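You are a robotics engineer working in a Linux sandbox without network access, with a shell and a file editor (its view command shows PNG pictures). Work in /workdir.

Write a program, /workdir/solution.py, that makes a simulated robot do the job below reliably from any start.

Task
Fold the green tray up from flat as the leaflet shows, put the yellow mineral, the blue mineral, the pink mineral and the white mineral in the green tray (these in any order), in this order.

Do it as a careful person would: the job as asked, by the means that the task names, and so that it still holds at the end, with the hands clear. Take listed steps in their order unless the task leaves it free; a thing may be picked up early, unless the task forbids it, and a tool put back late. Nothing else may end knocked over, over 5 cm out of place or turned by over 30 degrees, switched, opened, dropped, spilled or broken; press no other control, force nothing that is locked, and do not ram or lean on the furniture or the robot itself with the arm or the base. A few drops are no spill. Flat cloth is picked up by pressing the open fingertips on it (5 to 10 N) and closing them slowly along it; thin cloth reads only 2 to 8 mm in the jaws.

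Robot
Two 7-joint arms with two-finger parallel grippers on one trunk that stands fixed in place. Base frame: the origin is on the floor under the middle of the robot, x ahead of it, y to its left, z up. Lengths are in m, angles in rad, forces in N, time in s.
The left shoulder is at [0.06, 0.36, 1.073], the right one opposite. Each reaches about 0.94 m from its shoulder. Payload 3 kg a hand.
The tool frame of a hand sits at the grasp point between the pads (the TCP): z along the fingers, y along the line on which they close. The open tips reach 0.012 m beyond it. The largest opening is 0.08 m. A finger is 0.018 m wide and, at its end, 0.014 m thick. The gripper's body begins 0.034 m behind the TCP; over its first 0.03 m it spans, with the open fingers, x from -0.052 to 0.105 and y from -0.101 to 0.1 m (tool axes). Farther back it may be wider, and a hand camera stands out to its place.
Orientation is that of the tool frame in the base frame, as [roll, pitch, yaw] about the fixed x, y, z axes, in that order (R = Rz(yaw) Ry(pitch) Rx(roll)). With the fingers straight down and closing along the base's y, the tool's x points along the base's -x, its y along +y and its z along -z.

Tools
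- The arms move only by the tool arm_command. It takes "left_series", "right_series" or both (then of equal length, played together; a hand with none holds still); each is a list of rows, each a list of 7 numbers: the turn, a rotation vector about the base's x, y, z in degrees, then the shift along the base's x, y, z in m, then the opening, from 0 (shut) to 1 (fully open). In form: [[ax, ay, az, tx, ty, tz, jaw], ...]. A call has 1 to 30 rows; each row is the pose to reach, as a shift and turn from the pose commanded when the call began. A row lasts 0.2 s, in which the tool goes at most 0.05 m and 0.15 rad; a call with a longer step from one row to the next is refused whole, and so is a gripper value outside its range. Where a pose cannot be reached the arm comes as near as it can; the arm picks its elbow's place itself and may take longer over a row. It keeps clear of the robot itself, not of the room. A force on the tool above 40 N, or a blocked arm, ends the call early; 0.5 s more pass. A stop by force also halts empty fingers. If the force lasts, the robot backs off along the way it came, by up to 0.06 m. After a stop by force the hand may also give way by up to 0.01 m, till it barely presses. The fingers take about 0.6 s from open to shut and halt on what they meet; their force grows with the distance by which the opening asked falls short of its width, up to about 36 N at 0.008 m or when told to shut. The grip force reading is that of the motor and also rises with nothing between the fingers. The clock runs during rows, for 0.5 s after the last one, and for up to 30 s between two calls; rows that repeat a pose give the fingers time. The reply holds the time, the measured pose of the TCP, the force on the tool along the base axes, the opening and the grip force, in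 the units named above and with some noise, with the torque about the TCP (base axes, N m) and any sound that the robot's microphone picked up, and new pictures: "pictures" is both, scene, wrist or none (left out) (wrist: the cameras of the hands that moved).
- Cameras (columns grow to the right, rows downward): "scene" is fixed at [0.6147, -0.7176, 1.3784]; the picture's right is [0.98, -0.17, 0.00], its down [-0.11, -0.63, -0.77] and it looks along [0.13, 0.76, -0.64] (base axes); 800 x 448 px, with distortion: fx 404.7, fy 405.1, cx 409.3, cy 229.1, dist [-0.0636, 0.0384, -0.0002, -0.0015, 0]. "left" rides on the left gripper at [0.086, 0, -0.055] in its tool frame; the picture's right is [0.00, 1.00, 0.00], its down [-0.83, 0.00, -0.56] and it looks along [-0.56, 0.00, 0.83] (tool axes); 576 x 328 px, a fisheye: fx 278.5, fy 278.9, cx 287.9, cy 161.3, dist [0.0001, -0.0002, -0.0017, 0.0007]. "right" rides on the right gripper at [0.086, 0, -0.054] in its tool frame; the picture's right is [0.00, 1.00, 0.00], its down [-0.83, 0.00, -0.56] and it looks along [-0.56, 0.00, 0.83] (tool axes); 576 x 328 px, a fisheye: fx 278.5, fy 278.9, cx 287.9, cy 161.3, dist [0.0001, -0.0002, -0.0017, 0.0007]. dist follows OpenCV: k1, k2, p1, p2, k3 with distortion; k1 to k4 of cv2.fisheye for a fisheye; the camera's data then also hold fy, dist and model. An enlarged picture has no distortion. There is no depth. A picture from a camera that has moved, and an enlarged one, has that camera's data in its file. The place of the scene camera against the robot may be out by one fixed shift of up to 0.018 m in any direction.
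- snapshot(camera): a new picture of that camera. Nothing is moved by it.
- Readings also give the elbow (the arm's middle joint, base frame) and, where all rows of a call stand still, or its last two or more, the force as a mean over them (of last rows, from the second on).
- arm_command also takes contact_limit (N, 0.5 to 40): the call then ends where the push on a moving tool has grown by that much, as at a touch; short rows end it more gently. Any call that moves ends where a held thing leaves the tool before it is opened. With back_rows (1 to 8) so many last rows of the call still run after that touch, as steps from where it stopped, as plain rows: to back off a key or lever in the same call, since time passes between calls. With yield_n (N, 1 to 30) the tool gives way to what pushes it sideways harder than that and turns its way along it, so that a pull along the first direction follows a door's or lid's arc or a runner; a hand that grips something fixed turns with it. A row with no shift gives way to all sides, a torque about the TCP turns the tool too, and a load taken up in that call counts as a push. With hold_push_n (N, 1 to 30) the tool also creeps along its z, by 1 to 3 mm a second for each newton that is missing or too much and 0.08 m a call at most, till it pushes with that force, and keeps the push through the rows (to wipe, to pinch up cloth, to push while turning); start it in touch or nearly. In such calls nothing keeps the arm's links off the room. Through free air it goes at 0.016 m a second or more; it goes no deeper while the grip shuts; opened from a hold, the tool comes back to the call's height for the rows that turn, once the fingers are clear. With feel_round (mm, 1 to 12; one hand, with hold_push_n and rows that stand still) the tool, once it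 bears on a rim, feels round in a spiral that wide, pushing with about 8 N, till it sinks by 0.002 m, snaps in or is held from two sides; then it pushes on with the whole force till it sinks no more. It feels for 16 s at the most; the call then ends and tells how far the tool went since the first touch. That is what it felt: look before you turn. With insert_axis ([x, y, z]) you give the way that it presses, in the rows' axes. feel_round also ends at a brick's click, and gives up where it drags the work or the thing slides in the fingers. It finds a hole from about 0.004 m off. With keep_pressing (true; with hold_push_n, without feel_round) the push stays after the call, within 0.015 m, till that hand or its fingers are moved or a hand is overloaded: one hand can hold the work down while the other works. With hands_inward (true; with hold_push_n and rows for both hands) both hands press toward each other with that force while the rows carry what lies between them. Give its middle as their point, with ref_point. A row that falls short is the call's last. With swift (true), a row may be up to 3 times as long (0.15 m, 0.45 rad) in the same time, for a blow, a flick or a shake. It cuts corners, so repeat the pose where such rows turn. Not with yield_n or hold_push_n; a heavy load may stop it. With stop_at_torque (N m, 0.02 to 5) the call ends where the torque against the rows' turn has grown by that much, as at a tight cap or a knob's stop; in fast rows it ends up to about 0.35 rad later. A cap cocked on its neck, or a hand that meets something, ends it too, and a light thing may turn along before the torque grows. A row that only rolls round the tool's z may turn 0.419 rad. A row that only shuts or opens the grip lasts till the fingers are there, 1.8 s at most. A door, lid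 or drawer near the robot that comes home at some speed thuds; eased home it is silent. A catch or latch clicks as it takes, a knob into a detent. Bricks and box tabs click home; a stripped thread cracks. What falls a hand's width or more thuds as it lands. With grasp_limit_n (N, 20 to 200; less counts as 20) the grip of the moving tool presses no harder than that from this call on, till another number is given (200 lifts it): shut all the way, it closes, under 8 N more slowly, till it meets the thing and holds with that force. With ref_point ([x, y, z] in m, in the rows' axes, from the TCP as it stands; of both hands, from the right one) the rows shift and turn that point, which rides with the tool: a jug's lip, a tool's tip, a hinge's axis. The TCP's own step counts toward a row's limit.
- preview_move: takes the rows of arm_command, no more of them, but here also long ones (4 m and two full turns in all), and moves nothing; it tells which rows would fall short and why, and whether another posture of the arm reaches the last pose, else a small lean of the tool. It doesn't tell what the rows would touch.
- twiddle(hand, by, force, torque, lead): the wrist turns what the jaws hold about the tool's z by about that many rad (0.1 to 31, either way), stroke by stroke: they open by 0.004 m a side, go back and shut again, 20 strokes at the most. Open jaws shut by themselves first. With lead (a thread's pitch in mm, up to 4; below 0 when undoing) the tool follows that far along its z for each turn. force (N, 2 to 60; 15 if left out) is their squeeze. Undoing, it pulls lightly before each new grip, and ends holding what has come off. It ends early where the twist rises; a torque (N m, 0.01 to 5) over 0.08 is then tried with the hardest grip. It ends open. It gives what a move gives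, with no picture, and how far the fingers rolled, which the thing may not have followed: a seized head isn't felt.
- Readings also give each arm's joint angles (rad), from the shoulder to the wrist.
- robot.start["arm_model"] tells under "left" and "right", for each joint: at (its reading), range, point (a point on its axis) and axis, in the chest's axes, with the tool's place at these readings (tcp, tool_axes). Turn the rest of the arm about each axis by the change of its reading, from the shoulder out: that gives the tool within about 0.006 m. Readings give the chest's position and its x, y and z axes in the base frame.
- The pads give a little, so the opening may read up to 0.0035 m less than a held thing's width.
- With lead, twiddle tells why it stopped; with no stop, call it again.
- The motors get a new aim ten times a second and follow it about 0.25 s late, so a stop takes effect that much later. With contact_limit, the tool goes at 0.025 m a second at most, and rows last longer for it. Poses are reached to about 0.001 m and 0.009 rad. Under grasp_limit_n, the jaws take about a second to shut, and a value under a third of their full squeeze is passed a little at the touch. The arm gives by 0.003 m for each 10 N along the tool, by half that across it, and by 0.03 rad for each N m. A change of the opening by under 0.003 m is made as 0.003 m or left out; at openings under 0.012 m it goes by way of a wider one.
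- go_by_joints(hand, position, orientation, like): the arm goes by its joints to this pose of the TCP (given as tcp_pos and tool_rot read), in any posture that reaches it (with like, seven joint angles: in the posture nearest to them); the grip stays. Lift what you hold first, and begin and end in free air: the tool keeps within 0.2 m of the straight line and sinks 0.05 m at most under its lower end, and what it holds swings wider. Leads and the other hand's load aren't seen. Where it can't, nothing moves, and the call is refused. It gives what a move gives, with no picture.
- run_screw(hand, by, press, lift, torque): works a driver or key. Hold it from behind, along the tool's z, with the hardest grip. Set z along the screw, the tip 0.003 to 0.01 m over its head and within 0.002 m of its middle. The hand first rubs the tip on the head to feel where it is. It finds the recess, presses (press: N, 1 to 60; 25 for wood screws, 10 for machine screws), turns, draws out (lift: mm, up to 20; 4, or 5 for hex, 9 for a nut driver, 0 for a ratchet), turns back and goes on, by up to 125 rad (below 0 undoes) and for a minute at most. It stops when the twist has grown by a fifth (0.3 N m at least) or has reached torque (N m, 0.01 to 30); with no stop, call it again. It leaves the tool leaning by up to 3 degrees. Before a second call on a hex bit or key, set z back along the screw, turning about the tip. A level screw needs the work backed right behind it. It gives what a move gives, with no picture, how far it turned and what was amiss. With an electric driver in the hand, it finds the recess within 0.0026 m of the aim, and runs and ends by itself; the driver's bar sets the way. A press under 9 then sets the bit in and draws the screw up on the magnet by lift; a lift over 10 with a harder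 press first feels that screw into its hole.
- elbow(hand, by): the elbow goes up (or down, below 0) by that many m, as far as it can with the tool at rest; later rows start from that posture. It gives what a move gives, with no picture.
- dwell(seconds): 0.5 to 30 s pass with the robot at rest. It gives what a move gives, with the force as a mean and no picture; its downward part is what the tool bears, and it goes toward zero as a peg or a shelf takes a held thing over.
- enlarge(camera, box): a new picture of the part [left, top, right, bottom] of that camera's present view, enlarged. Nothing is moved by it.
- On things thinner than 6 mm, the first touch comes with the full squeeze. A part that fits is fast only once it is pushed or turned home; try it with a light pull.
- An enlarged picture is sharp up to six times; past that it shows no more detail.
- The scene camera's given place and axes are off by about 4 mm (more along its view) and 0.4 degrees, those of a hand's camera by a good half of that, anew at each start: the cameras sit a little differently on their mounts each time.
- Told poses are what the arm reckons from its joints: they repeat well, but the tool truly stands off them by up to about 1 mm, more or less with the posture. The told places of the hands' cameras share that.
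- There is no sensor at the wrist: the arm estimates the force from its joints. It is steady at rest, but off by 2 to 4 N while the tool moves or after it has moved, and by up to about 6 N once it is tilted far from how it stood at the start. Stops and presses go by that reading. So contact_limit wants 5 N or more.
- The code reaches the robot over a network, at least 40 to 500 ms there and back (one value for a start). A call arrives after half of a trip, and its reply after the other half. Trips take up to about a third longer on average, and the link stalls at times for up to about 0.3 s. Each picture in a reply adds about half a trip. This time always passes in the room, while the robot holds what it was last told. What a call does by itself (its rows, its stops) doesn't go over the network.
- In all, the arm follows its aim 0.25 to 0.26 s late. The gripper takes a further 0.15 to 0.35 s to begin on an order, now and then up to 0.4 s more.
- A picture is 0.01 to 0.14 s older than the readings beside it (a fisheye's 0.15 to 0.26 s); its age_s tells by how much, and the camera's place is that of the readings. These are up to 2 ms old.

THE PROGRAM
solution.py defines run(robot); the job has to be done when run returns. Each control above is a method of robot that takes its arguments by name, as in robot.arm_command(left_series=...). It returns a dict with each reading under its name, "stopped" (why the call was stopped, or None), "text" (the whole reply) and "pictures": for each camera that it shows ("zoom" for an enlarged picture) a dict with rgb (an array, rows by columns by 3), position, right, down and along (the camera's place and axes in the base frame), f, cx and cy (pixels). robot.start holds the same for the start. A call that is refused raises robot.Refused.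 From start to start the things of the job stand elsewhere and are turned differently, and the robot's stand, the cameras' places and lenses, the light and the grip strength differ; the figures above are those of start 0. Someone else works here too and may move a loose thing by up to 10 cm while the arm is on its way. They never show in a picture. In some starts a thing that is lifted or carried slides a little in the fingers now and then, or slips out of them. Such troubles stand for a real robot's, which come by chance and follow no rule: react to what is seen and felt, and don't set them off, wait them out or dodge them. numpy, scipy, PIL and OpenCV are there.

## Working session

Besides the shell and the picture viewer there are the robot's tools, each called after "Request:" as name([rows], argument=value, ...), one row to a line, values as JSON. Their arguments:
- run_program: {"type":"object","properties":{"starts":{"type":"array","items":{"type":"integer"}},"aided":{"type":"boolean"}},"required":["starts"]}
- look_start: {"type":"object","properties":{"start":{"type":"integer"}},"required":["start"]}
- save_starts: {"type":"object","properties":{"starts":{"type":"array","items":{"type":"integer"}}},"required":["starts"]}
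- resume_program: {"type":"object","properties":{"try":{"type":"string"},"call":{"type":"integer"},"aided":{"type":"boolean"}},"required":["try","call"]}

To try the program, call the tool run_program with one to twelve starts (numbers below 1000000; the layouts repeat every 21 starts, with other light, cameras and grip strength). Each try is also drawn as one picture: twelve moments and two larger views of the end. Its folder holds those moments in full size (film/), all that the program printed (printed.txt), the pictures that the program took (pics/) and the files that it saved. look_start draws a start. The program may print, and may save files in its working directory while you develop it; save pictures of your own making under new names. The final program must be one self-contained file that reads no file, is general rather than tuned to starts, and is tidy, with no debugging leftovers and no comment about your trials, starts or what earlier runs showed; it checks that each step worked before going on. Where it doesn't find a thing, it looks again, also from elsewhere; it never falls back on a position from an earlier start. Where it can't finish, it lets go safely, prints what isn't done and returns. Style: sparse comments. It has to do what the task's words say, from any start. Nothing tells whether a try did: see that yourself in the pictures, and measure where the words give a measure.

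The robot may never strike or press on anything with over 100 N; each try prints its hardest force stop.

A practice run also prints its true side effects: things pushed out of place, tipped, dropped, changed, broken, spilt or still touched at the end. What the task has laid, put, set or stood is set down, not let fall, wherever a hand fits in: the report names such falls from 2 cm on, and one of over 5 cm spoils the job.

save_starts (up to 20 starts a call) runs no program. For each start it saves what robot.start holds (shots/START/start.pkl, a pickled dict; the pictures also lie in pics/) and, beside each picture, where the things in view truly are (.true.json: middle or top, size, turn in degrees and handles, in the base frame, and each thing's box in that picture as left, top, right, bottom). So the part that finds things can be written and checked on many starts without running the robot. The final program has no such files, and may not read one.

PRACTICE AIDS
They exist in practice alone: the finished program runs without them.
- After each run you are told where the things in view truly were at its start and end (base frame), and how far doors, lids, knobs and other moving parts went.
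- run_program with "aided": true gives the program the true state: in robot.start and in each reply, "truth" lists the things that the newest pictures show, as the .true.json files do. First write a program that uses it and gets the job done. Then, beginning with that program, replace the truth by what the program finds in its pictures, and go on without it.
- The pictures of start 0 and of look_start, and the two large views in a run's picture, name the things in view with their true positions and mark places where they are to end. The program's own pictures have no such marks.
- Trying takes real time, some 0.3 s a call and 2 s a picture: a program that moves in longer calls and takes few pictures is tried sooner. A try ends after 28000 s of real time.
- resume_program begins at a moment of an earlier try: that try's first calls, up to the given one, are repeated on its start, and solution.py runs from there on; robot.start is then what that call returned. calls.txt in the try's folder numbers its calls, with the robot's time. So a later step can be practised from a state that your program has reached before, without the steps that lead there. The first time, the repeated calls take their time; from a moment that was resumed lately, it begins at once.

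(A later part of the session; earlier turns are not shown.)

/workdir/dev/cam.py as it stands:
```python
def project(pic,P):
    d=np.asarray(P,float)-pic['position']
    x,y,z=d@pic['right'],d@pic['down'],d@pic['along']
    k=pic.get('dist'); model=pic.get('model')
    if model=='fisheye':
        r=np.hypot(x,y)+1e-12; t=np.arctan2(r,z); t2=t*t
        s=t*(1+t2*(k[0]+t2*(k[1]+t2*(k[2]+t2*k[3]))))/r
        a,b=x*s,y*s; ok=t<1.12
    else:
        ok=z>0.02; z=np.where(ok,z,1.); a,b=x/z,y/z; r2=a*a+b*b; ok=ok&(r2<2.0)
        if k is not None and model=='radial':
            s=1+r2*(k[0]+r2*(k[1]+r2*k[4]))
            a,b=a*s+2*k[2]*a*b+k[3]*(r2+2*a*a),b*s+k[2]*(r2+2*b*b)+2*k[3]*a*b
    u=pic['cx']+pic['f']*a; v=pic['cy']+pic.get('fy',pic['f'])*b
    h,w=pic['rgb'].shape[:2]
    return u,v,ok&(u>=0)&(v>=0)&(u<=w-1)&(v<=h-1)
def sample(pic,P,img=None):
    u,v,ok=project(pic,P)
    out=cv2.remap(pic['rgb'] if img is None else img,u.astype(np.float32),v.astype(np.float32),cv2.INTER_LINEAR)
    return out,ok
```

```bash
cd /workdir; ls; ls dev src tmp runs; wc -l dev/*.py src/*.py; cat dev/lib.py
```

```text
__pycache__
dev
pics
runs
shots
solution.py
src
start0
tmp
dev:
c1.py
c2.py
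cam.py
e1.py
e2.py
kin.py
lib.py
mk.sh
st.py

runs:
002_start14
003_start0
004_start14
005_start14
006_start0
007_start7
008_start8
009_start8
010_start8
011_start7
012_start16
013_start16
014_start16
015_start16
016_start16
017_start16
018_start16
019_start16
020_start16
021_start16
022_start16
023_start16
024_start16
025_start16
026_start16
027_start16
028_start16
029_start16
030_start16
031_start16
032_start16
033_start16
034_start16
035_start16
036_start10
036_start15
036_start19
036_start2
036_start5
036_start6
037_start5
038_start14

src:
a_head.py
b_vision.py

tmp:
k1.py
k2.py
k3.py
ld.py
m1.png
m2.png
mont.py
o2.py
o3.py
o4.py
ortho.py
p1.py
t1.py
t2.py
t3.py
   15 dev/c1.py
   16 dev/c2.py
   20 dev/cam.py
    5 dev/e1.py
   12 dev/e2.py
   26 dev/kin.py
  127 dev/lib.py
  101 dev/st.py
   68 src/a_head.py
  235 src/b_vision.py
  625 total
import numpy as np, cv2, json
from scipy.spatial.transform import Rotation as Rot
np.set_printoptions(precision=4,suppress=True,linewidth=200)
DOWN=np.diag([-1.,1.,-1.])
def rot(ax,deg):
    v={'x':[1,0,0],'y':[0,1,0],'z':[0,0,1]}[ax] if isinstance(ax,str) else ax
    v=np.array(v,float)
    return Rot.from_rotvec(v/np.linalg.norm(v)*np.radians(deg)).as_matrix()
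class Abort(Exception): pass
class Pose:
    def __init__(s,p,R,jaw): s.p=np.array(p,float); s.R=np.array(R,float); s.jaw=float(jaw)
    def but(s,p=None,R=None,jaw=None,d=(0,0,0)):
        return Pose((s.p if p is None else np.array(p,float))+np.array(d),s.R if R is None else R,s.jaw if jaw is None else jaw)
def between(a,b,t):
    rv=Rot.from_matrix(b.R@a.R.T).as_rotvec()
    return Pose(a.p+(b.p-a.p)*t,Rot.from_rotvec(rv*t).as_matrix()@a.R,a.jaw+(b.jaw-a.jaw)*t)
def steps(a,b,v,w):
    return max(1,int(np.ceil(max(np.linalg.norm(b.p-a.p)/v,np.linalg.norm(Rot.from_matrix(b.R@a.R.T).as_rotvec())/w)-1e-6)))
class Bot:
    def __init__(s,robot):
        s.soft=False; s.r=robot; s.last=robot.start; s.cmd={}
        for h in ('left','right'): s.cmd[h]=s.meas(h)
        s.truth={}
        s.upd(robot.start)
    def upd(s,r):
        if r.get('truth'): s.truth={k:v for k,v in s.truth.items() if 'now' not in v}
        for t in r.get('truth') or []: s.truth[t['name'].replace('green tray','').strip() or 'tray']=t
    def meas(s,h):
        r=s.last
        return Pose(r[h+'_tcp_pos'],Rot.from_euler('xyz',r[h+'_tool_rot']).as_matrix(),np.clip(r[h+'_finger_gap']/0.08,0,1))
    def sync(s,*H):
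        for h in H: s.cmd[h]=s.meas(h).but(jaw=s.cmd[h].jaw)
    def free(s):
        s.go(left=s.cmd['left'].but(d=(0,0,0.01)),right=s.cmd['right'].but(d=(0,0,0.01))); s.sync('left','right')
    def force(s,h): return np.array(s.last[h+'_wrist_force'])
    def rows(s,h,L):
        c=s.cmd[h]
        return [[*map(float,np.degrees(Rot.from_matrix(q.R@c.R.T).as_rotvec())),*map(float,q.p-c.p),float(np.clip(q.jaw,0,1))] for q in L]
    def plan(s,W,v,w):
        n=len(next(iter(W.values()))); cur={h:s.cmd[h] for h in W}; out={h:[] for h in W}
        for i in range(n):
            k=max(steps(cur[h],W[h][i],v,w) for h in W)
            for h in W:
                out[h]+=[between(cur[h],W[h][i],(j+1)/k) for j in range(k)]; cur[h]=W[h][i]
        return out
    def go(s,left=None,right=None,v=0.04,w=0.14,tag=None,**kw):
        W={h:(x if isinstance(x,list) else [x]) for h,x in (('left',left),('right',right)) if x is not None}
        out=s.plan(W,v,w); n=len(next(iter(out.values())))
        for i in range(0,n,30):
            k=dict(kw)
            if i+30<n: k.pop('pictures',None)
            r=s.r.arm_command(**{h+'_series':s.rows(h,out[h][i:i+30]) for h in W},**k)
            s.last=r; s.upd(r)
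            for h in W:
                s.cmd[h]=out[h][i:i+30][-1]
                if r['stopped'] or 'hold_push_n' in kw or 'yield_n' in kw: s.cmd[h]=s.meas(h).but(jaw=s.cmd[h].jaw)
            if 'out of reach' in r['text'] or (r['stopped'] and 'contact_limit' not in kw):
                s.report('ABORT '+str(tag),W)
                if not s.soft or r['stopped']: raise Abort()
                for h in W: s.cmd[h]=s.meas(h).but(jaw=s.cmd[h].jaw)
                return r
            if r['stopped']: break
        if tag: s.report(tag,W)
        return r
    def preview(s,left=None,right=None):
        W={h:(x if isinstance(x,list) else [x]) for h,x in (('left',left),('right',right)) if x is not None}
        r=s.r.preview_move(**{h+'_series':s.rows(h,W[h]) for h in W}); return r['text']
    def report(s,tag,W=('left','right')):
        r=s.last; o=f"[{tag}] t={r['time']:.1f}"
        for h in W:
            m=s.meas(h); c=s.cmd[h]
            Q=s.T.R.T if hasattr(s,'T') else np.eye(3)
            o+=f" {h[0].upper()} e={'%.1f,%.1f,%.1f'%tuple(Q@(m.p-c.p)*1000)} F={'%.0f,%.0f,%.0f'%tuple(Q@s.force(h))} g={r[h+'_finger_gap']*1000:.1f}"
        if r['stopped']: o+=' STOP:'+str(r['stopped'])[:75]
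        keys=[l for l in r['text'].split('\n') if not l.startswith(('time','left_','right_','chest','left joints','right joints','stopped'))]
        if keys: o+=' | '+' / '.join(keys).replace('hand out of reach, approached as far as the arm can','')[:200]
        print(o,'|',s.angles())
    def angles(s,only=None):
        ab={'front wall':'F','back wall':'B','left front ear':'LFe','right front ear':'RFe','left back ear':'LBe','right back ear':'RBe','left outer wall':'Lo','left wall top':'Lt','left inner wall':'Li','right outer wall':'Ro','right wall top':'Rt','right inner wall':'Ri'}
        t=s.truth['tray']
        return ' '.join(f"{a}={s.truth[n]['now']:.1f}" for n,a in ab.items() if n in s.truth and (abs(s.truth[n]['now'])>1.2 if only is None else a in only.split()))+f" @{t['centre'][0]},{t['centre'][1]} {t['yaw']+90:.0f} t{t['tilt']}"
    def zoom(s,c,half=0.15,cam='scene'):
        if not hasattr(s,'scene'): s.scene=(s.r.start.get('pictures') or {}).get('scene') or s.r.snapshot(camera='scene')['pictures']['scene']
        p=s.scene
        d=np.array(c)-p['position']; z=d@p['along']
        x=p['cx']+p['f']*(d@p['right'])/z; y=p['cy']+p['f']*(d@p['down'])/z; hh=p['f']*half/z
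        r=s.r.enlarge(camera=cam,box=[int(max(0,x-hh*1.78)),int(max(0,y-hh)),int(min(800,x+hh*1.78)),int(min(448,y+hh))]); s.upd(r); return r
class Frame:
    def __init__(s,c,yaw): s.c=np.array(c,float); s.yaw=yaw; s.R=rot('z',yaw)
    def P(s,u,v,z): return s.c+s.R@np.array([u,v,z])
    def inv(s,p): return s.R.T@(np.array(p)-s.c)
    def tip(s,p,R,jaw,off=(0,0,0.012)):
        Rw=s.R@R
        return Pose(s.P(*p)-Rw@np.array(off),Rw,jaw)
def true_frame(b):
    t=b.truth['tray']; yaw=t['yaw']+90
    b.T=Frame([t['centre'][0],t['centre'][1],0.74],yaw); return b.T

def run(robot):
    b=Bot(robot)
    try: job(robot,b)
    except Abort: robot.snapshot(camera='scene')
def corner(R,jaw,d=(0,0,-1),t=0.014):
    k=R.T@np.array(d,float); s=np.where(abs(k)<0.02,0,np.sign(k))
    return np.array([0.0089*s[0],(0.04*jaw+t)*s[1],0.012])
def HR(az,lam=0,sig=0): return rot('x',sig)@rot('y',lam)@rot('z',az)@DOWN

EDGE=0.511
toe=(-0.009,0,0.012)
def flap(th,lam,s,L=0.048):
    A=np.radians(th); l=np.radians(lam); d=np.array([-np.cos(A),np.sin(A)]); n=np.array([np.sin(A),np.cos(A)])
    E=np.array([0,0.0015])+L*d-0.0015*n
    return E+s*np.array([np.sin(l),-np.cos(l)]) if th<90-lam else E-s*d
def drag(b,G,h='right'):
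    for k in range(10):
        T=true_frame(b); d=G.c-T.c; e=G.yaw-T.yaw
        if np.linalg.norm(d)<0.006 and abs(e)<4: break
        f=min(1,0.06/np.linalg.norm(d)); d=d*f; e=np.clip(e,-20,20)
        G1=Frame(T.c+d,T.yaw+e)
        p=np.clip(-T.R.T@d*0.5,-0.03,0.03); p[2]=0
        while np.hypot(*(T.P(*p)-[0.06,-0.36 if h=='right' else 0.36,0])[:2])>0.76: p[0]-=0.005
        a=T.P(*p); m=(G1.P(*p)-a)*1.55
        R0=rot('z',T.yaw)@DOWN
        A=Pose(a+[0,0,0.012],R0,0.7); B=Pose(A.p+m,rot('z',e*1.7)@R0,0.7)
        b.go(**{h:A.but(d=(0,0,0.012))}); b.go(**{h:A.but(d=(0,0,-0.001))},v=0.005)
        b.go(**{h:[B.but(d=(0,0,-0.001)),B.but(d=(0,0,0.02))]},v=0.012,w=0.1)
    return true_frame(b)
```

```bash
cd /workdir; cat dev/st.py; cat dev/c2.py
```

```text
def hand(side): return 'left' if side<0 else 'right'
def lean(az,lam): return rot('z',az)@rot('y',-lam)@DOWN
def stand(T,u,v,z,az,lam,jaw): R=lean(az,lam); return T.tip((u,v,z),R,jaw,corner(R,jaw))
def finger(T,u,v,z,az,lam,jaw=0.1): return T.tip((u,v,z),lean(az,lam),jaw,toe)
def hold(b,h,P,depth=0.010,via=()):
    b.go(**{h:[*via,P.but(d=(0,0,0.06)),P.but(d=(0,0,0.012))]}); b.go(**{h:P.but(d=(0,0,-depth))},v=0.004)
def walls(b):
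    T=true_frame(b); V=-0.04; VH=-0.005
    def arc(side,th,lam,u0=0.0615,Lf=0.048,pre=0):
        u,z=flap(th,lam,np.interp(th,[0,50,120],[0.026 if side<0 else 0.011,0.011,0.009]),Lf); A=np.radians(th)
        return finger(T,side*(u0-u-pre*np.sin(A)),V,z+pre*np.cos(A)*(th>90),0 if side<0 else 180,lam)
    def over(side,t): return arc(side,t,25 if side<0 else np.interp(t,[30,90],[3,25]),pre=np.interp(t,[30,60,136],[0,0.003,0.009]))
    hold(b,'right',stand(T,0.089,V,0.003,180,8,0.7),0.008,[T.tip((0.06,0,0.1),HR(90),1)])
    out=T.R@np.array([-0.03,0,0])
    b.go(left=[finger(T,-0.15,V,0.1,0,25),finger(T,-0.14,V,0.02,0,25)])
    b.go(left=[arc(-1,0,25).but(d=out),arc(-1,0,25)],v=0.01)
    def big(th): return arc(-1,th,np.interp(th,[10,45],[25,42]),-0.0615,0.171)
    b.go(left=[big(t) for t in range(0,56,5)]+[big(58)]*2,v=0.012); b.r.dwell(seconds=8)
    b.go(left=[big(t) for t in range(55,-1,-5)]+[big(0).but(d=out)],v=0.02)
    b.go(right=[stand(T,0.089,V,0.02,180,8,0.7),stand(T,0.06,V,0.05,180,0,0.7)],v=0.01)
    T=true_frame(b)
    hold(b,'right',stand(T,0.015,VH,0.003,180,5,0.7),0.009)
    b.go(left=[over(-1,t) for t in [*range(0,71,5),60,45,30,20]],v=0.008)
    b.go(right=[stand(T,0.015,VH,0.015,180,5,0.7),stand(T,0.035,VH,0.015,180,8,0.7)],v=0.01); b.go(right=stand(T,0.035,VH,-0.007,180,8,0.7),v=0.004)
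    b.go(left=[over(-1,t) for t in range(21,137,5)]+[over(-1,136)]*2,v=0.008,tag='F'); b.r.dwell(seconds=10)
    b.go(left=[arc(-1,t,25) for t in range(130,59,-10)],v=0.01)
    T=true_frame(b)
    b.go(left=arc(-1,60,25).but(d=(0,0,0.05)),right=stand(T,0.035,VH,0.06,180,0,0.7))
    b.go(right=over(1,25).but(d=-out/2+[0,0,0.05]))
    hold(b,'left',stand(T,-0.03,VH,0.003,0,5,0.7))
    b.go(right=over(1,25).but(d=-out/2+[0,0,0.005])); b.go(right=over(1,25).but(d=-out/5),v=0.004)
    b.go(right=[over(1,t) for t in range(26,137,5)]+[over(1,136)]*2,v=0.008,tag='B'); b.r.dwell(seconds=10)
    b.go(right=[arc(1,t,25) for t in range(130,59,-10)],v=0.01)
    b.go(left=stand(T,-0.03,VH,0.1,0,5,0.7),right=arc(1,60,25).but(d=(0,0,0.1)),tag='walls')
def pinch_pose(T,v,az,thw,jaw,r=0.038):
    A=np.radians(thw); return T.tip((-0.0615-r*np.cos(A),v,0.0015+r*np.sin(A)),rot('y',thw-90)@lean(az,0),jaw,(0,0,0))
def pinch(b,h,T,v,az,thw):
    b.go(**{h:[pinch_pose(T,v,az,thw,0.4,0.11),pinch_pose(T,v,az,thw,0.4,0.07)]}); b.go(**{h:pinch_pose(T,v,az,thw,0.4)},v=0.012)
    b.go(**{h:[pinch_pose(T,v,az,thw,0)]*3},tag='pinch')
def unpinch(b,h,T,v,az,thw):
    b.go(**{h:[pinch_pose(T,v,az,thw,0.4)]*3+[pinch_pose(T,v,az,thw,0.4,0.11)]},v=0.02)
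def move(b,G,thw=81):
    T=true_frame(b); up=(0,0,0.012)
    b.go(right=Pose((0.58,-0.3,0.92),rot('z',90)@DOWN,0))
    pinch(b,'left',T,0,-90,thw)
    b.go(left=[pinch_pose(T,0,-90,thw,0).but(d=up),pinch_pose(G,0,-90,thw,0).but(d=up)],v=0.012,w=0.08,tag='carried')
    b.go(left=pinch_pose(G,0,-90,thw,0),v=0.005); unpinch(b,'left',G,0,-90,thw); print(b.angles())
def crease(b,sv,thw=81):
    T=true_frame(b); w,h=('left','right') if sv>0 else ('right','left'); az=-90*sv; lift=np.array([0,0,0.035])
    def at(th,dz=0,dv=0):
        u,z=flap(th,20,0.016,np.interp(th,[0,30],[0.102,0.1])); return finger(T,0,sv*(0.093-u+dv),z+dz,az,20,0)
    b.go(**{w:at(0,0.13,0.025),h:pinch_pose(T,-sv*0.02,-az,thw,0.4,0.13)})
    pinch(b,h,T,-sv*0.02,-az,thw); P=b.cmd[h]
    b.go(**{h:P.but(d=lift),w:at(0,0.06,0.025)},v=0.015,tag='lifted')
    b.go(**{w:[at(0,0.035,0.02),at(0,0.035)]},v=0.01)
    S=np.linspace(0,1,8)[1:]
    b.go(**{h:[P.but(d=lift*(1-s)-[0,0,0.002*s]) for s in S],w:[at(30*s,0.035*(1-s)) for s in S]},v=0.01,tag='down')
    b.go(**{w:[at(t) for t in range(35,76,5)]},v=0.01,tag='crease'); b.r.dwell(seconds=5)
    b.go(**{w:[at(t) for t in range(65,14,-10)]+[at(15,0.01,0.02),at(15,0.1,0.02)]},v=0.02)
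    unpinch(b,h,T,-sv*0.02,-az,thw); print(b.angles())
def roll(b,sv):
    T=true_frame(b); w,h=('left','right') if sv>0 else ('right','left')
    def fork(v,z,lam,g): return T.tip((0,sv*v,z),rot('x',-sv*lam)@DOWN,g/0.08,(0,-sv*g/2,0.012))
    def dirv(a): return np.array([np.cos(np.radians(a)),np.sin(np.radians(a))])
    def at(al,ga,lam,g,r=0.031):
        be=(ga-al)/2; p=np.array([0.093,0.0015])+0.048*dirv(al)+0.006*dirv(al+be)+r*dirv(ga)+0.0015*dirv(ga-90)
        if ga<180-lam: p=p+0.012*dirv(-lam)*np.clip((180-lam-ga)/30,0,1)
        return fork(p[0],p[1],lam,g)
    b.go(**{w:fork(0.205,0.13,5,0.04),h:stand(T,0,-sv*0.08,0.13,90*sv,0,0.85)})
    hold(b,h,stand(T,0,-sv*0.055,0.003,90*sv,0,0.85),0.006)
    b.go(**{w:fork(0.205,0.035,5,0.04)})
    path=[(25,40,5),(45,65,5),(65,92,10),(80,115,20),(88,135,25),(91,155,25),(91,175,25),(91,190,22)]
    for k,(al,ga,lam) in enumerate(path):
        b.go(**{w:at(al,ga,lam,0.04)},v=0.008,tag=f'{al},{ga}' if k>2 else None)
    b.go(**{h:[stand(T,0,-sv*0.055,0.06,90*sv,0,0.85),stand(T,0,-sv*0.15,0.13,90*sv,0,0.85)]},v=0.02)
    for z,lam,g in ((0.036,12,0.036),(0.026,3,0.032),(0.022,0,0.025),(0.02,0,0.018),(0.02,0,0.012),(0.02,0,0.0)):
        gg=max(g,0.008)
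        b.go(**{w:[fork(0.0945-gg*np.cos(np.radians(lam)),z,lam,gg).but(jaw=g/0.08)]*3},v=0.005,tag=f'g{g}')
    b.go(**{w:[b.cmd[w].but(jaw=0.4)]*3+[b.cmd[w].but(jaw=0.4,d=(0,0,0.08))]},tag='open',pictures='wrist')
def ears(b,sv,thw=82):
    T=true_frame(b); w,h=('left','right') if sv>0 else ('right','left'); az=-90*sv
    b.go(**{w:finger(T,0,sv*0.16,0.13,az,12,0),h:stand(T,0,-sv*0.12,0.13,-az,0,0.85)})
    hold(b,h,stand(T,0,-sv*0.045,0.003,-az,0,0.85),0.009)
    for su in (-1,1):
        A=np.radians(thw); d=np.array([su*np.cos(A),0,np.sin(A)]); n=np.array([-su*np.sin(A),0,np.cos(A)]); y=np.array([0,sv,0])
        def at(phi,gap=0,z=0.026):
            p=np.radians(phi); e=np.cos(p)*y+np.sin(p)*n; m=np.sin(p)*y-np.cos(p)*n
            c=np.array([su*0.0615,sv*0.0896,0])+0.03*d+0.034*e+m*(0.0015+0.013*abs(m[0])+0.0089*abs(m[1])+gap)
            return T.tip((c[0],c[1],z),lean(az,12),0)
        b.go(**{w:[at(0,0.012,0.09),at(0,0.012)]})
        b.go(**{w:[at(p) for p in range(0,156,5)]},v=0.008,tag='ear'); b.r.dwell(seconds=10)
        b.go(**{w:[at(p) for p in range(140,59,-20)]+[at(60,0,0.09)]},v=0.015)
    b.go(**{h:stand(T,0,-sv*0.045,0.1,-az,0,0.85)},tag='ears')
def look(target,az,dist,pitch,jaw=1):
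    al=rot('z',az)@np.array([np.cos(np.radians(pitch)),0,-np.sin(np.radians(pitch))])
    R=rot('z',az)@rot('y',pitch-56)@DOWN
    return Pose(np.array(target)-al*dist-R@np.array([0.086,0,-0.055]),R,jaw)
def shot(b,h,p,half):
    pic=b.r.snapshot(camera=h)['pictures'][h]; u,v,ok=project(pic,np.array([p]))
    k=pic['f']*half/np.linalg.norm(np.array(p)-pic['position'])
    return b.r.enlarge(camera=h,box=[int(max(0,u[0]-k)),int(max(0,v[0]-k)),int(min(576,u[0]+k)),int(min(328,v[0]+k))])['pictures']['zoom']
def job(robot,b):
    b.soft=True; tr=dict(b.truth)
    for h,n in (('left','yellow'),('right','pink'),('right','white'),('left','blue')):
        m=tr[n+' mineral']; c=np.array(m['centre']); yaw=(m['yaw']+45)%90-45
        P=look(c,yaw,0.19,38); P.p[2]+=0.0
        b.go(**{h:[P.but(d=(0,0,0.08)),P]}); shot(b,h,c,0.035)
        o=[]
        for dy,z in ((0,0.003),(0,0.008),(0,0.012),(0,0.018),(0,0.026),(45*np.sign(-yaw),0.015)):
            R=rot('z',yaw+dy)@DOWN; G=Pose([c[0],c[1],0.752+z],R,0.85)
            if not o: b.go(**{h:G.but(d=(0,0,0.08))})
            b.go(**{h:G},v=0.015); b.go(**{h:[G.but(jaw=0)]*4},pictures='wrist' if z==0.008 else 'none')
            o.append((z,b.last[h+'_finger_gap']))
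            try: b.go(**{h:[G]*3})
            except Abort: pass
        print(n,o,b.truth[n+' mineral']['yaw']-m['yaw'])
        b.go(**{h:G.but(d=(0,0,0.12))})
```

```bash
cd /workdir; cat src/a_head.py src/b_vision.py; cat tmp/ld.py
```

```text
"""Fold the roll-end card tray and stand the four minerals in it.

Tray frame: origin under the middle of the floor, u to the back wall, v to the left end, z up.
Lengths are in m and angles in degrees.
"""
from collections import Counter
from dataclasses import dataclass, replace
from itertools import product

import cv2
import numpy as np
from scipy.spatial.transform import Rotation

SIDES = (1, -1)
HAND = {1: "left", -1: "right"}
FRONT, BACK = -1, 1
COLOURS = ("yellow", "blue", "pink", "white")

# The blank, from hinge to hinge.
CARD = 0.003
HALF_U, HALF_V, EAR_V = 0.0615, 0.093, 0.0896
WALL, OUTER, RIM, INNER = 0.0495, 0.0485, 0.0068, 0.0462
EAR = np.array([(0.0037, 0), (0.0465, 0), (0.0447, 0.0325), (0.031, 0.0565), (0.009, 0.0565), (0.004, 0.052)])

# A mineral's square base, and the height of its crystals.
BASE_HALF, BASE_HEIGHT, MINERAL_HEIGHT = 0.019, 0.010, 0.038

# The gripper.
DOWN = np.diag([-1.0, 1.0, -1.0])
OPENING, TIP, FINGER_HALF, FINGER_THICK = 0.08, 0.012, 0.0089, 0.014
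CAMERA_AT, CAMERA_TILT = np.array([0.086, 0, -0.055]), 34


class Setback(Exception):
    """A step did not go as planned; the robot backs off, looks and tries again."""


class GiveUp(Exception):
    """The job cannot be finished."""


# ---------------------------------------------------------------- geometry

def rot(axis, degrees):
    return Rotation.from_euler(axis, degrees, degrees=True).as_matrix()


def heading(degrees):
    return np.array([np.cos(np.radians(degrees)), np.sin(np.radians(degrees))])


def wrap(degrees, period=360):
    return (degrees + period / 2) % period - period / 2


@dataclass(frozen=True)
class Frame:
    """A place on the table and a turn about the vertical."""
    origin: np.ndarray
    yaw: float

    def point(self, local):
        return self.origin + np.asarray(local) @ rot("z", self.yaw).T

    def local(self, point):
        return (np.asarray(point) - self.origin) @ rot("z", self.yaw)


# ---------------------------------------------------------------- pictures

class View:
    """A hand camera's picture; mount corrects the camera's told place and axes."""

    def __init__(self, picture, mount=np.zeros(6)):
        self.picture = picture
        axes = np.array([picture["right"], picture["down"], picture["along"]], float)
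        self.eye = np.asarray(picture["position"], float) + mount[:3] @ axes
        self.axes = rot("xyz", mount[3:]) @ axes

    def sample(self, points, image=None):
        """The image at a grid of points, and which of them are in sight."""
        picture = self.picture
        x, y, z = np.moveaxis((points - self.eye) @ self.axes.T, -1, 0)
        radius = np.hypot(x, y) + 1e-9
        angle = np.arctan2(radius, z)
        scale = angle * np.polyval([*picture["dist"][3::-1], 1], angle ** 2) / radius
        column = (picture["cx"] + picture["f"] * x * scale).astype(np.float32)
        row = (picture["cy"] + picture["fy"] * y * scale).astype(np.float32)
        height, width = picture["rgb"].shape[:2]
        fingers = (y * scale > 0.23) & ((abs(x * scale) > 0.28) | (y * scale > 0.5))
        seen = (angle < 1.02) & (column > 1) & (row > 1) & (column < width - 2) & (row < height - 2) & ~fingers
        image = picture["rgb"].astype(np.float32) if image is None else image
        return cv2.remap(image, column, row, cv2.INTER_LINEAR), seen


class Grid:
    """A level raster; rows run along x and columns along y."""

    def __init__(self, low, high, z, cell):
        self.low, self.z, self.cell = np.asarray(low, float), z, cell
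        x, y = np.meshgrid(*(np.arange(a, b, cell) for a, b in zip(low, high)), indexing="ij")
        self.points = np.dstack([x, y, np.full_like(x, z)])

    def cast(self, eye, points):
        """Where points appear on the raster from eye, as column and row."""
        hit = eye + (points - eye) * (self.z - eye[2]) / (points[..., 2:] - eye[2])
        return ((hit[..., :2] - self.low) / self.cell)[..., ::-1]


def blur(image, sigma):
    return cv2.GaussianBlur(image.astype(np.float32), (0, 0), sigma)


def greenness(rgb):
    """The share of each pixel that is green card; its outline lies midway between the colours on either side."""
    r, g, b = np.moveaxis(blur(rgb, 0.8), -1, 0)
    card = cv2.medianBlur((g - np.maximum(r, 0.85 * b) > 0.17 * g + 2).astype(np.uint8), 3)
    window = cv2.getStructuringElement(cv2.MORPH_ELLIPSE, (7, 7))
    low, high = cv2.erode(g - r, window), cv2.dilate(g - r, window)
    share = np.clip(2 * (g - r - low) / (high - low + 1e-3) - 0.5, 0, 1)
    border = cv2.morphologyEx(card, cv2.MORPH_GRADIENT, np.ones((5, 5), np.uint8)) > 0
    return np.where(border, share, card).astype(np.float32)


def least_squares(residual, start, mean, spread, steps, rounds):
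    """Gauss-Newton with finite differences and a normal prior on each unknown."""
    def stacked(x):
        return np.concatenate([residual(x), (x - mean) / spread])

    x, r = start, stacked(start)
    for _ in range(rounds):
        slope = np.array([stacked(x + step) - stacked(x - step) for step in np.diag(steps)]).T / 2
        move = -np.linalg.solve(slope.T @ slope, slope.T @ r) * steps
        trials = [(x + move * gain, stacked(x + move * gain)) for gain in (0.5, 1, 2)]
        best, best_r = min(trials, key=lambda trial: trial[1] @ trial[1])
        if best_r @ best_r > 0.999 * (r @ r):
            break
        x, r = best, best_r
    return x


# ---------------------------------------------------------------- the tray as seen

WALL_AT = {FRONT: 0, BACK: 1}
EAR_AT = {(FRONT, 1): 2, (BACK, 1): 3, (FRONT, -1): 4, (BACK, -1): 5}
END_AT = {1: slice(6, 9), -1: slice(9, 12)}
END_SHAPES = ((0, 0, 0), (15, 5, 1), (35, 8, 1), (55, 12, 5), (52, 30, 10), (52, 51, 59), (90, 90, 90))


@dataclass(frozen=True)
class Tray(Frame):
    """The card's place and the angles of its twelve creases, 0 when flat."""
    folds: np.ndarray

    def wall(self, side):
        return self.folds[WALL_AT[side]]

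    def ear(self, side, end):
        return self.folds[EAR_AT[side, end]]

    def end(self, end):
        return self.folds[END_AT[end]]

    def folded(self, where, angles):
        folds = self.folds.copy()
        folds[where] = angles
        return replace(self, folds=folds)

    def panels(self):
        """Outline, normal and bare upper edge of each panel, in the tray frame."""
        u, v, z = np.eye(3)
        reach_u, reach_v = HALF_U + CARD / 2, HALF_V + CARD / 2
        corners = np.array([(-1, -1, 0), (1, -1, 0), (1, 1, 0), (-1, 1, 0)])
        panels = [(corners * (reach_u, reach_v, 0) + z * CARD / 2, z, None)]
        for side in SIDES:
            c, s = heading(self.wall(side))
            hinge, up, inward = side * HALF_U * u + z * CARD / 2, side * c * u + s * z, c * z - side * s * u
            outline = hinge + np.array([(0, -EAR_V), (WALL, -EAR_V), (WALL, EAR_V), (0, EAR_V)]) @ [up, v]
            panels.append((outline, inward, outline[1:3] if s > 0.5 else None))
            for end in SIDES:
                c, e = heading(self.ear(side, end))
                outline = hinge + end * EAR_V * v + EAR @ [up, end * c * v + e * inward]
                bare = s > 0.5 and self.end(end)[0] < 80
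                panels.append((outline, c * inward - end * e * v, outline[1:4] if bare else None))
        for end in SIDES:
            hinge = end * HALF_V * v + z * CARD / 2
            sizes = ((OUTER, 0.0638, 0.0638), (RIM, 0.0597, 0.0597), (INNER, 0.0597, 0.057))
            for (length, near, far), angle in zip(sizes, np.cumsum(self.end(end))):
                c, s = heading(angle)
                along = end * c * v + s * z
                outline = hinge + np.array([(0, -near), (length, -far), (length, far), (0, near)]) @ [along, u]
                panels.append((outline, c * z - end * s * v, None))
                hinge = hinge + length * along
        return panels

    def draw(self, grid, eye, bare_edges=True):
        """The share of each cell that looks green from eye."""
        fine = 4
        rows, columns = grid.points.shape[:2]
        canvas = np.zeros((rows * fine, columns * fine), np.uint8)
        turn, local_eye = rot("z", self.yaw).T, self.local(eye)
        faces, strips = [], []
        for outline, normal, edge in self.panels():
            half = normal * CARD / 2
            faces.append(outline + half * np.sign((local_eye - outline[0]) @ normal))
            if edge is not None and bare_edges:
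                strips.append(np.vstack([edge + half, edge[::-1] - half]))
        for shapes, value in ((faces, 255), (strips, 0)):
            for shape in shapes:
                cells = (grid.cast(eye, self.origin + shape @ turn) + 0.5) * fine - 0.5
                cv2.fillPoly(canvas, [np.round(cells * 16).astype(np.int32)], value, shift=4)
        return cv2.resize(canvas, (columns, rows), interpolation=cv2.INTER_AREA).astype(np.float32) / 255


def around(tray, reach=0.25, cell=0.002):
    return Grid(tray.origin[:2] - reach, tray.origin[:2] + reach, tray.origin[2] + CARD, cell)


def green_map(view, green, grid):
    """The eye, the green on the grid, and a weight that favours steep lines of sight."""
    cells, seen = view.sample(grid.points, green)
    rays = grid.points - view.eye
    return view.eye, cells, seen * (rays[..., 2] ** 2 / np.sum(rays ** 2, axis=2)).astype(np.float32)


def green_maps(views, grid):
    return [green_map(view, greenness(view.picture["rgb"]), grid) for view in views]


def mismatch(tray, grid, maps, sigma):
    step = max(1, int(sigma))
    return np.concatenate([blur((tray.draw(grid, eye) - green) * seen, sigma)[::step, ::step].ravel() * step
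                           for eye, green, seen in maps])


def search_tray(views, tray, turns):
    """The best coarse place for the tray as it is folded, within 0.2 m."""
    near, wide = around(tray, 0.24, 0.005), around(tray, 0.44, 0.005)
    votes = [(eye, ((2 * green - 1) * seen).astype(np.float32)) for eye, green, seen in green_maps(views, wide)]
    found = []
    for turn in turns:
        trial = replace(tray, yaw=tray.yaw + turn)
        score = sum(cv2.matchTemplate(vote, trial.draw(near, eye), cv2.TM_CCORR) for eye, vote in votes)
        shift = wide.low + np.array(np.unravel_index(score.argmax(), score.shape)) * wide.cell - near.low
        found.append((score.max(), replace(trial, origin=trial.origin + [*shift, 0])))
    return max(found, key=lambda pair: pair[0])[1]


def choose_folds(tray, grid, maps):
    """Try each crease at the angles at which card comes to rest."""
    options = [(at, (0, 24, 45, 65, 84)) for at in WALL_AT.values()]
    options += [(at, END_SHAPES) for at in END_AT.values()]
    options += [(EAR_AT[side, end], (0, 25, 50, 72, 92, 110)) for side, end in EAR_AT]
    for where, angles in options:
        trials = [tray] + [tray.folded(where, angle) for angle in angles]
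        costs = [np.sum(mismatch(trial, grid, maps, 1) ** 2) for trial in trials]
        costs[0] -= 3
        tray = trials[int(np.argmin(costs))]
    return tray


def refine_tray(tray, grid, maps, sigma):
    loose = np.flatnonzero(tray.folds > 0)

    def unpack(x):
        return replace(tray.folded(loose, x[3:]), origin=np.array([x[0], x[1], tray.origin[2]]), yaw=x[2])

    start = np.array([*tray.origin[:2], tray.yaw, *tray.folds[loose]])
    spread = np.array([1, 1, 100] + [6] * len(loose))
    steps = np.array([0.0005, 0.0005, 0.2] + [1] * len(loose)) * sigma
    return unpack(least_squares(lambda x: mismatch(unpack(x), grid, maps, sigma), start, start, spread, steps, 6))


def fit_tray(views, expected, turns=range(-40, 41, 8)):
    """The tray's place and folds, or None where the pictures do not bear the model out."""
    tray = search_tray(views, expected, turns)
    grid = around(tray)
    maps = green_maps(views, grid)
    for sigma in (3, 1):
        tray = refine_tray(choose_folds(tray, grid, maps), grid, maps, sigma)
    drawn = [(tray.draw(grid, eye) * seen, green) for eye, green, seen in maps]
    area = sum(shape.sum() for shape, _ in drawn)
    agreed = sum((shape * green).sum() for shape, green in drawn)
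    return tray if area * grid.cell ** 2 > 0.015 and agreed > 0.7 * area else None


def calibrate(pictures, blank):
    """Each hand camera's offset on its mount, from pictures of the flat blank taken from several sides."""
    grid = around(blank)
    greens = {side: [greenness(picture["rgb"]) for picture in pictures[side]] for side in SIDES}

    def residual(x):
        trial = replace(blank, origin=np.array([x[0], x[1], blank.origin[2]]), yaw=x[2])
        maps = [green_map(View(picture, mount), green, grid) for side, mount in zip(SIDES, x[3:].reshape(2, 6))
                for picture, green in zip(pictures[side], greens[side])]
        return mismatch(trial, grid, maps, 1)

    start = np.array([*blank.origin[:2], blank.yaw] + [0] * 12)
    spread = np.array([1, 1, 100] + ([0.002] * 3 + [0.15] * 3) * 2)
    steps = np.array([0.0005, 0.0005, 0.2] + ([0.0005] * 3 + [0.1] * 3) * 2)
    return dict(zip(SIDES, least_squares(residual, start, start, spread, steps, 3)[3:].reshape(2, 6)))


import numpy as np, cv2, json, glob, sys
exec(open('/workdir/dev/cam.py').read())
def load(f):
    d=json.load(open(f[:-4]+'.json'))
    for k in ('position','right','down','along'): d[k]=np.array(d[k],float)
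    d['rgb']=cv2.imread(f)[:,:,::-1].copy(); return d
```

```bash
cd /workdir; cat dev/cam.py dev/mk.sh dev/kin.py; cat tmp/mont.py; cat tmp/t1.py; ls shots | head -30; ls runs/036_start5 runs/036_start5/pics
```

```text
def project(pic,P):
    d=np.asarray(P,float)-pic['position']
    x,y,z=d@pic['right'],d@pic['down'],d@pic['along']
    k=pic.get('dist'); model=pic.get('model')
    if model=='fisheye':
        r=np.hypot(x,y)+1e-12; t=np.arctan2(r,z); t2=t*t
        s=t*(1+t2*(k[0]+t2*(k[1]+t2*(k[2]+t2*k[3]))))/r
        a,b=x*s,y*s; ok=t<1.12
    else:
        ok=z>0.02; z=np.where(ok,z,1.); a,b=x/z,y/z; r2=a*a+b*b; ok=ok&(r2<2.0)
        if k is not None and model=='radial':
            s=1+r2*(k[0]+r2*(k[1]+r2*k[4]))
            a,b=a*s+2*k[2]*a*b+k[3]*(r2+2*a*a),b*s+k[2]*(r2+2*b*b)+2*k[3]*a*b
    u=pic['cx']+pic['f']*a; v=pic['cy']+pic.get('fy',pic['f'])*b
    h,w=pic['rgb'].shape[:2]
    return u,v,ok&(u>=0)&(v>=0)&(u<=w-1)&(v<=h-1)
def sample(pic,P,img=None):
    u,v,ok=project(pic,P)
    out=cv2.remap(pic['rgb'] if img is None else img,u.astype(np.float32),v.astype(np.float32),cv2.INTER_LINEAR)
    return out,ok
#!/bin/bash
cd /workdir; cat "$@" > solution.py; python3 -m py_compile solution.py && echo ok
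class Arm:
    def __init__(s,model,chest):
        s.at=np.array(model['at']); s.lim=np.array(model['range'])
        s.pt=np.array(model['point'])+chest; s.ax=np.array(model['axis']); s.ax/=np.linalg.norm(s.ax,axis=1)[:,None]
        s.tcp=np.array(model['tcp'])+chest; s.R0=Rot.from_matrix(np.array(model['tool_axes']).T).as_matrix()
    def fk(s,q):
        Rs=Rot.from_rotvec(s.ax*(np.array(q)-s.at)[:,None]).as_matrix()
        R=np.eye(3); t=np.zeros(3); pts=[]; axs=[]
        for i in range(7):
            pts.append(R@s.pt[i]+t); axs.append(R@s.ax[i])
            t=t+R@(s.pt[i]-Rs[i]@s.pt[i]); R=R@Rs[i]
        return R@s.tcp+t,R@s.R0,np.array(pts),np.array(axs)
    def ik(s,p,R,q0,it=60,pull=0.0):
        q=np.array(q0,float)
        for k in range(it):
            pp,RR,pts,axs=s.fk(q)
            e=np.r_[p-pp,0.3*Rot.from_matrix(R@RR.T).as_rotvec()]
            if np.linalg.norm(e)<2e-4 and (pull==0 or k>it//2): break
            J=np.vstack([np.cross(axs,pp-pts).T,0.3*axs.T])
            Ji=J.T@np.linalg.inv(J@J.T+1e-4*np.eye(6)); dq=Ji@e
            if pull and k<=it//2:
                m=np.minimum(q-s.lim[:,0],s.lim[:,1]-q); g=np.sign(s.lim.mean(1)-q)*np.exp(-m/0.3)
                dq+=pull*(np.eye(7)-Ji@J)@g
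            q=np.clip(q+dq*min(1,0.3/(np.abs(dq).max()+1e-9)),s.lim[:,0],s.lim[:,1])
        return q,np.linalg.norm(e)
    def margin(s,q): return np.minimum(q-s.lim[:,0],s.lim[:,1]-q)
import cv2,numpy as np,sys
def mont(files,cols,out,scale=1.0):
    ims=[cv2.imread(f) for f in files]
    ims=[cv2.resize(i,None,fx=scale,fy=scale,interpolation=cv2.INTER_AREA if scale<1 else cv2.INTER_CUBIC) for i in ims]
    h=max(i.shape[0] for i in ims);w=max(i.shape[1] for i in ims)
    rows=(len(ims)+cols-1)//cols
    M=np.zeros((rows*h,cols*w,3),np.uint8)
    for k,i in enumerate(ims):
        M[k//cols*h:k//cols*h+i.shape[0],k%cols*w:k%cols*w+i.shape[1]]=i
        cv2.putText(M,'/'.join(files[k].split('/')[-3:]).replace('pics/',''),(k%cols*w+4,k//cols*h+14),0,0.45,(0,255,255),1)
    cv2.imwrite(out,M)
if __name__=='__main__':
    mont(sys.argv[4:],int(sys.argv[2]),sys.argv[1],float(sys.argv[3]))
import time
exec(open('/workdir/tmp/ld.py').read())
exec(open('/workdir/src/a_head.py').read()); exec(open('/workdir/src/b_vision.py').read())
np.set_printoptions(precision=2,suppress=True,linewidth=200)
for s in (5,2,6,15,19,10):
    r=f'runs/036_start{s}'; t=json.load(open(r+'/truth.json'))['tray']
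    L=[load(f) for f in sorted(glob.glob(r+'/pics/*left.png'))[1:3]]; R=[load(f) for f in sorted(glob.glob(r+'/pics/*right.png'))[1:3]]
    E=Tray(np.array([0.7,0,0.74]),0,np.zeros(12))
    def err(T): return np.r_[(T.origin-t['centre'])[:2]*1e3,T.yaw-t['yaw']-90]
    t0=time.time(); T=fit_tray([View(L[0]),View(R[0])],E,range(-88,90,8)); t1=time.time()
    print(s,'raw',err(T),T.folds.max(),[err(fit_tray([View(p)],T)) for p in (L[0],R[0],L[1],R[1])],'%.1fs'%(t1-t0))
    t0=time.time(); M=calibrate({1:L,-1:R},T); t1=time.time()
    T=fit_tray([View(L[0],M[1]),View(R[0],M[-1])],T)
    print('   cal',err(T),M[1]*[1e3,1e3,1e3,1,1,1],M[-1]*[1e3,1e3,1e3,1,1,1],'%.1fs'%(t1-t0))
0
1
10
11
12
13
14
15
16
17
18
19
2
3
4
5
6
7
8
9
runs/036_start5:
calls.txt
film
film.png
pics
printed.txt
solution.py
truth.json

runs/036_start5/pics:
000_left.json
000_left.png
000_right.json
000_right.png
000_scene.json
000_scene.png
002_left.json
002_left.png
002_right.json
002_right.png
002_scene.json
002_scene.png
004_left.json
004_left.png
007_left.json
007_left.png
009_left.json
009_left.png
013_right.json
013_right.png
016_right.json
016_right.png
018_right.json
018_right.png
```

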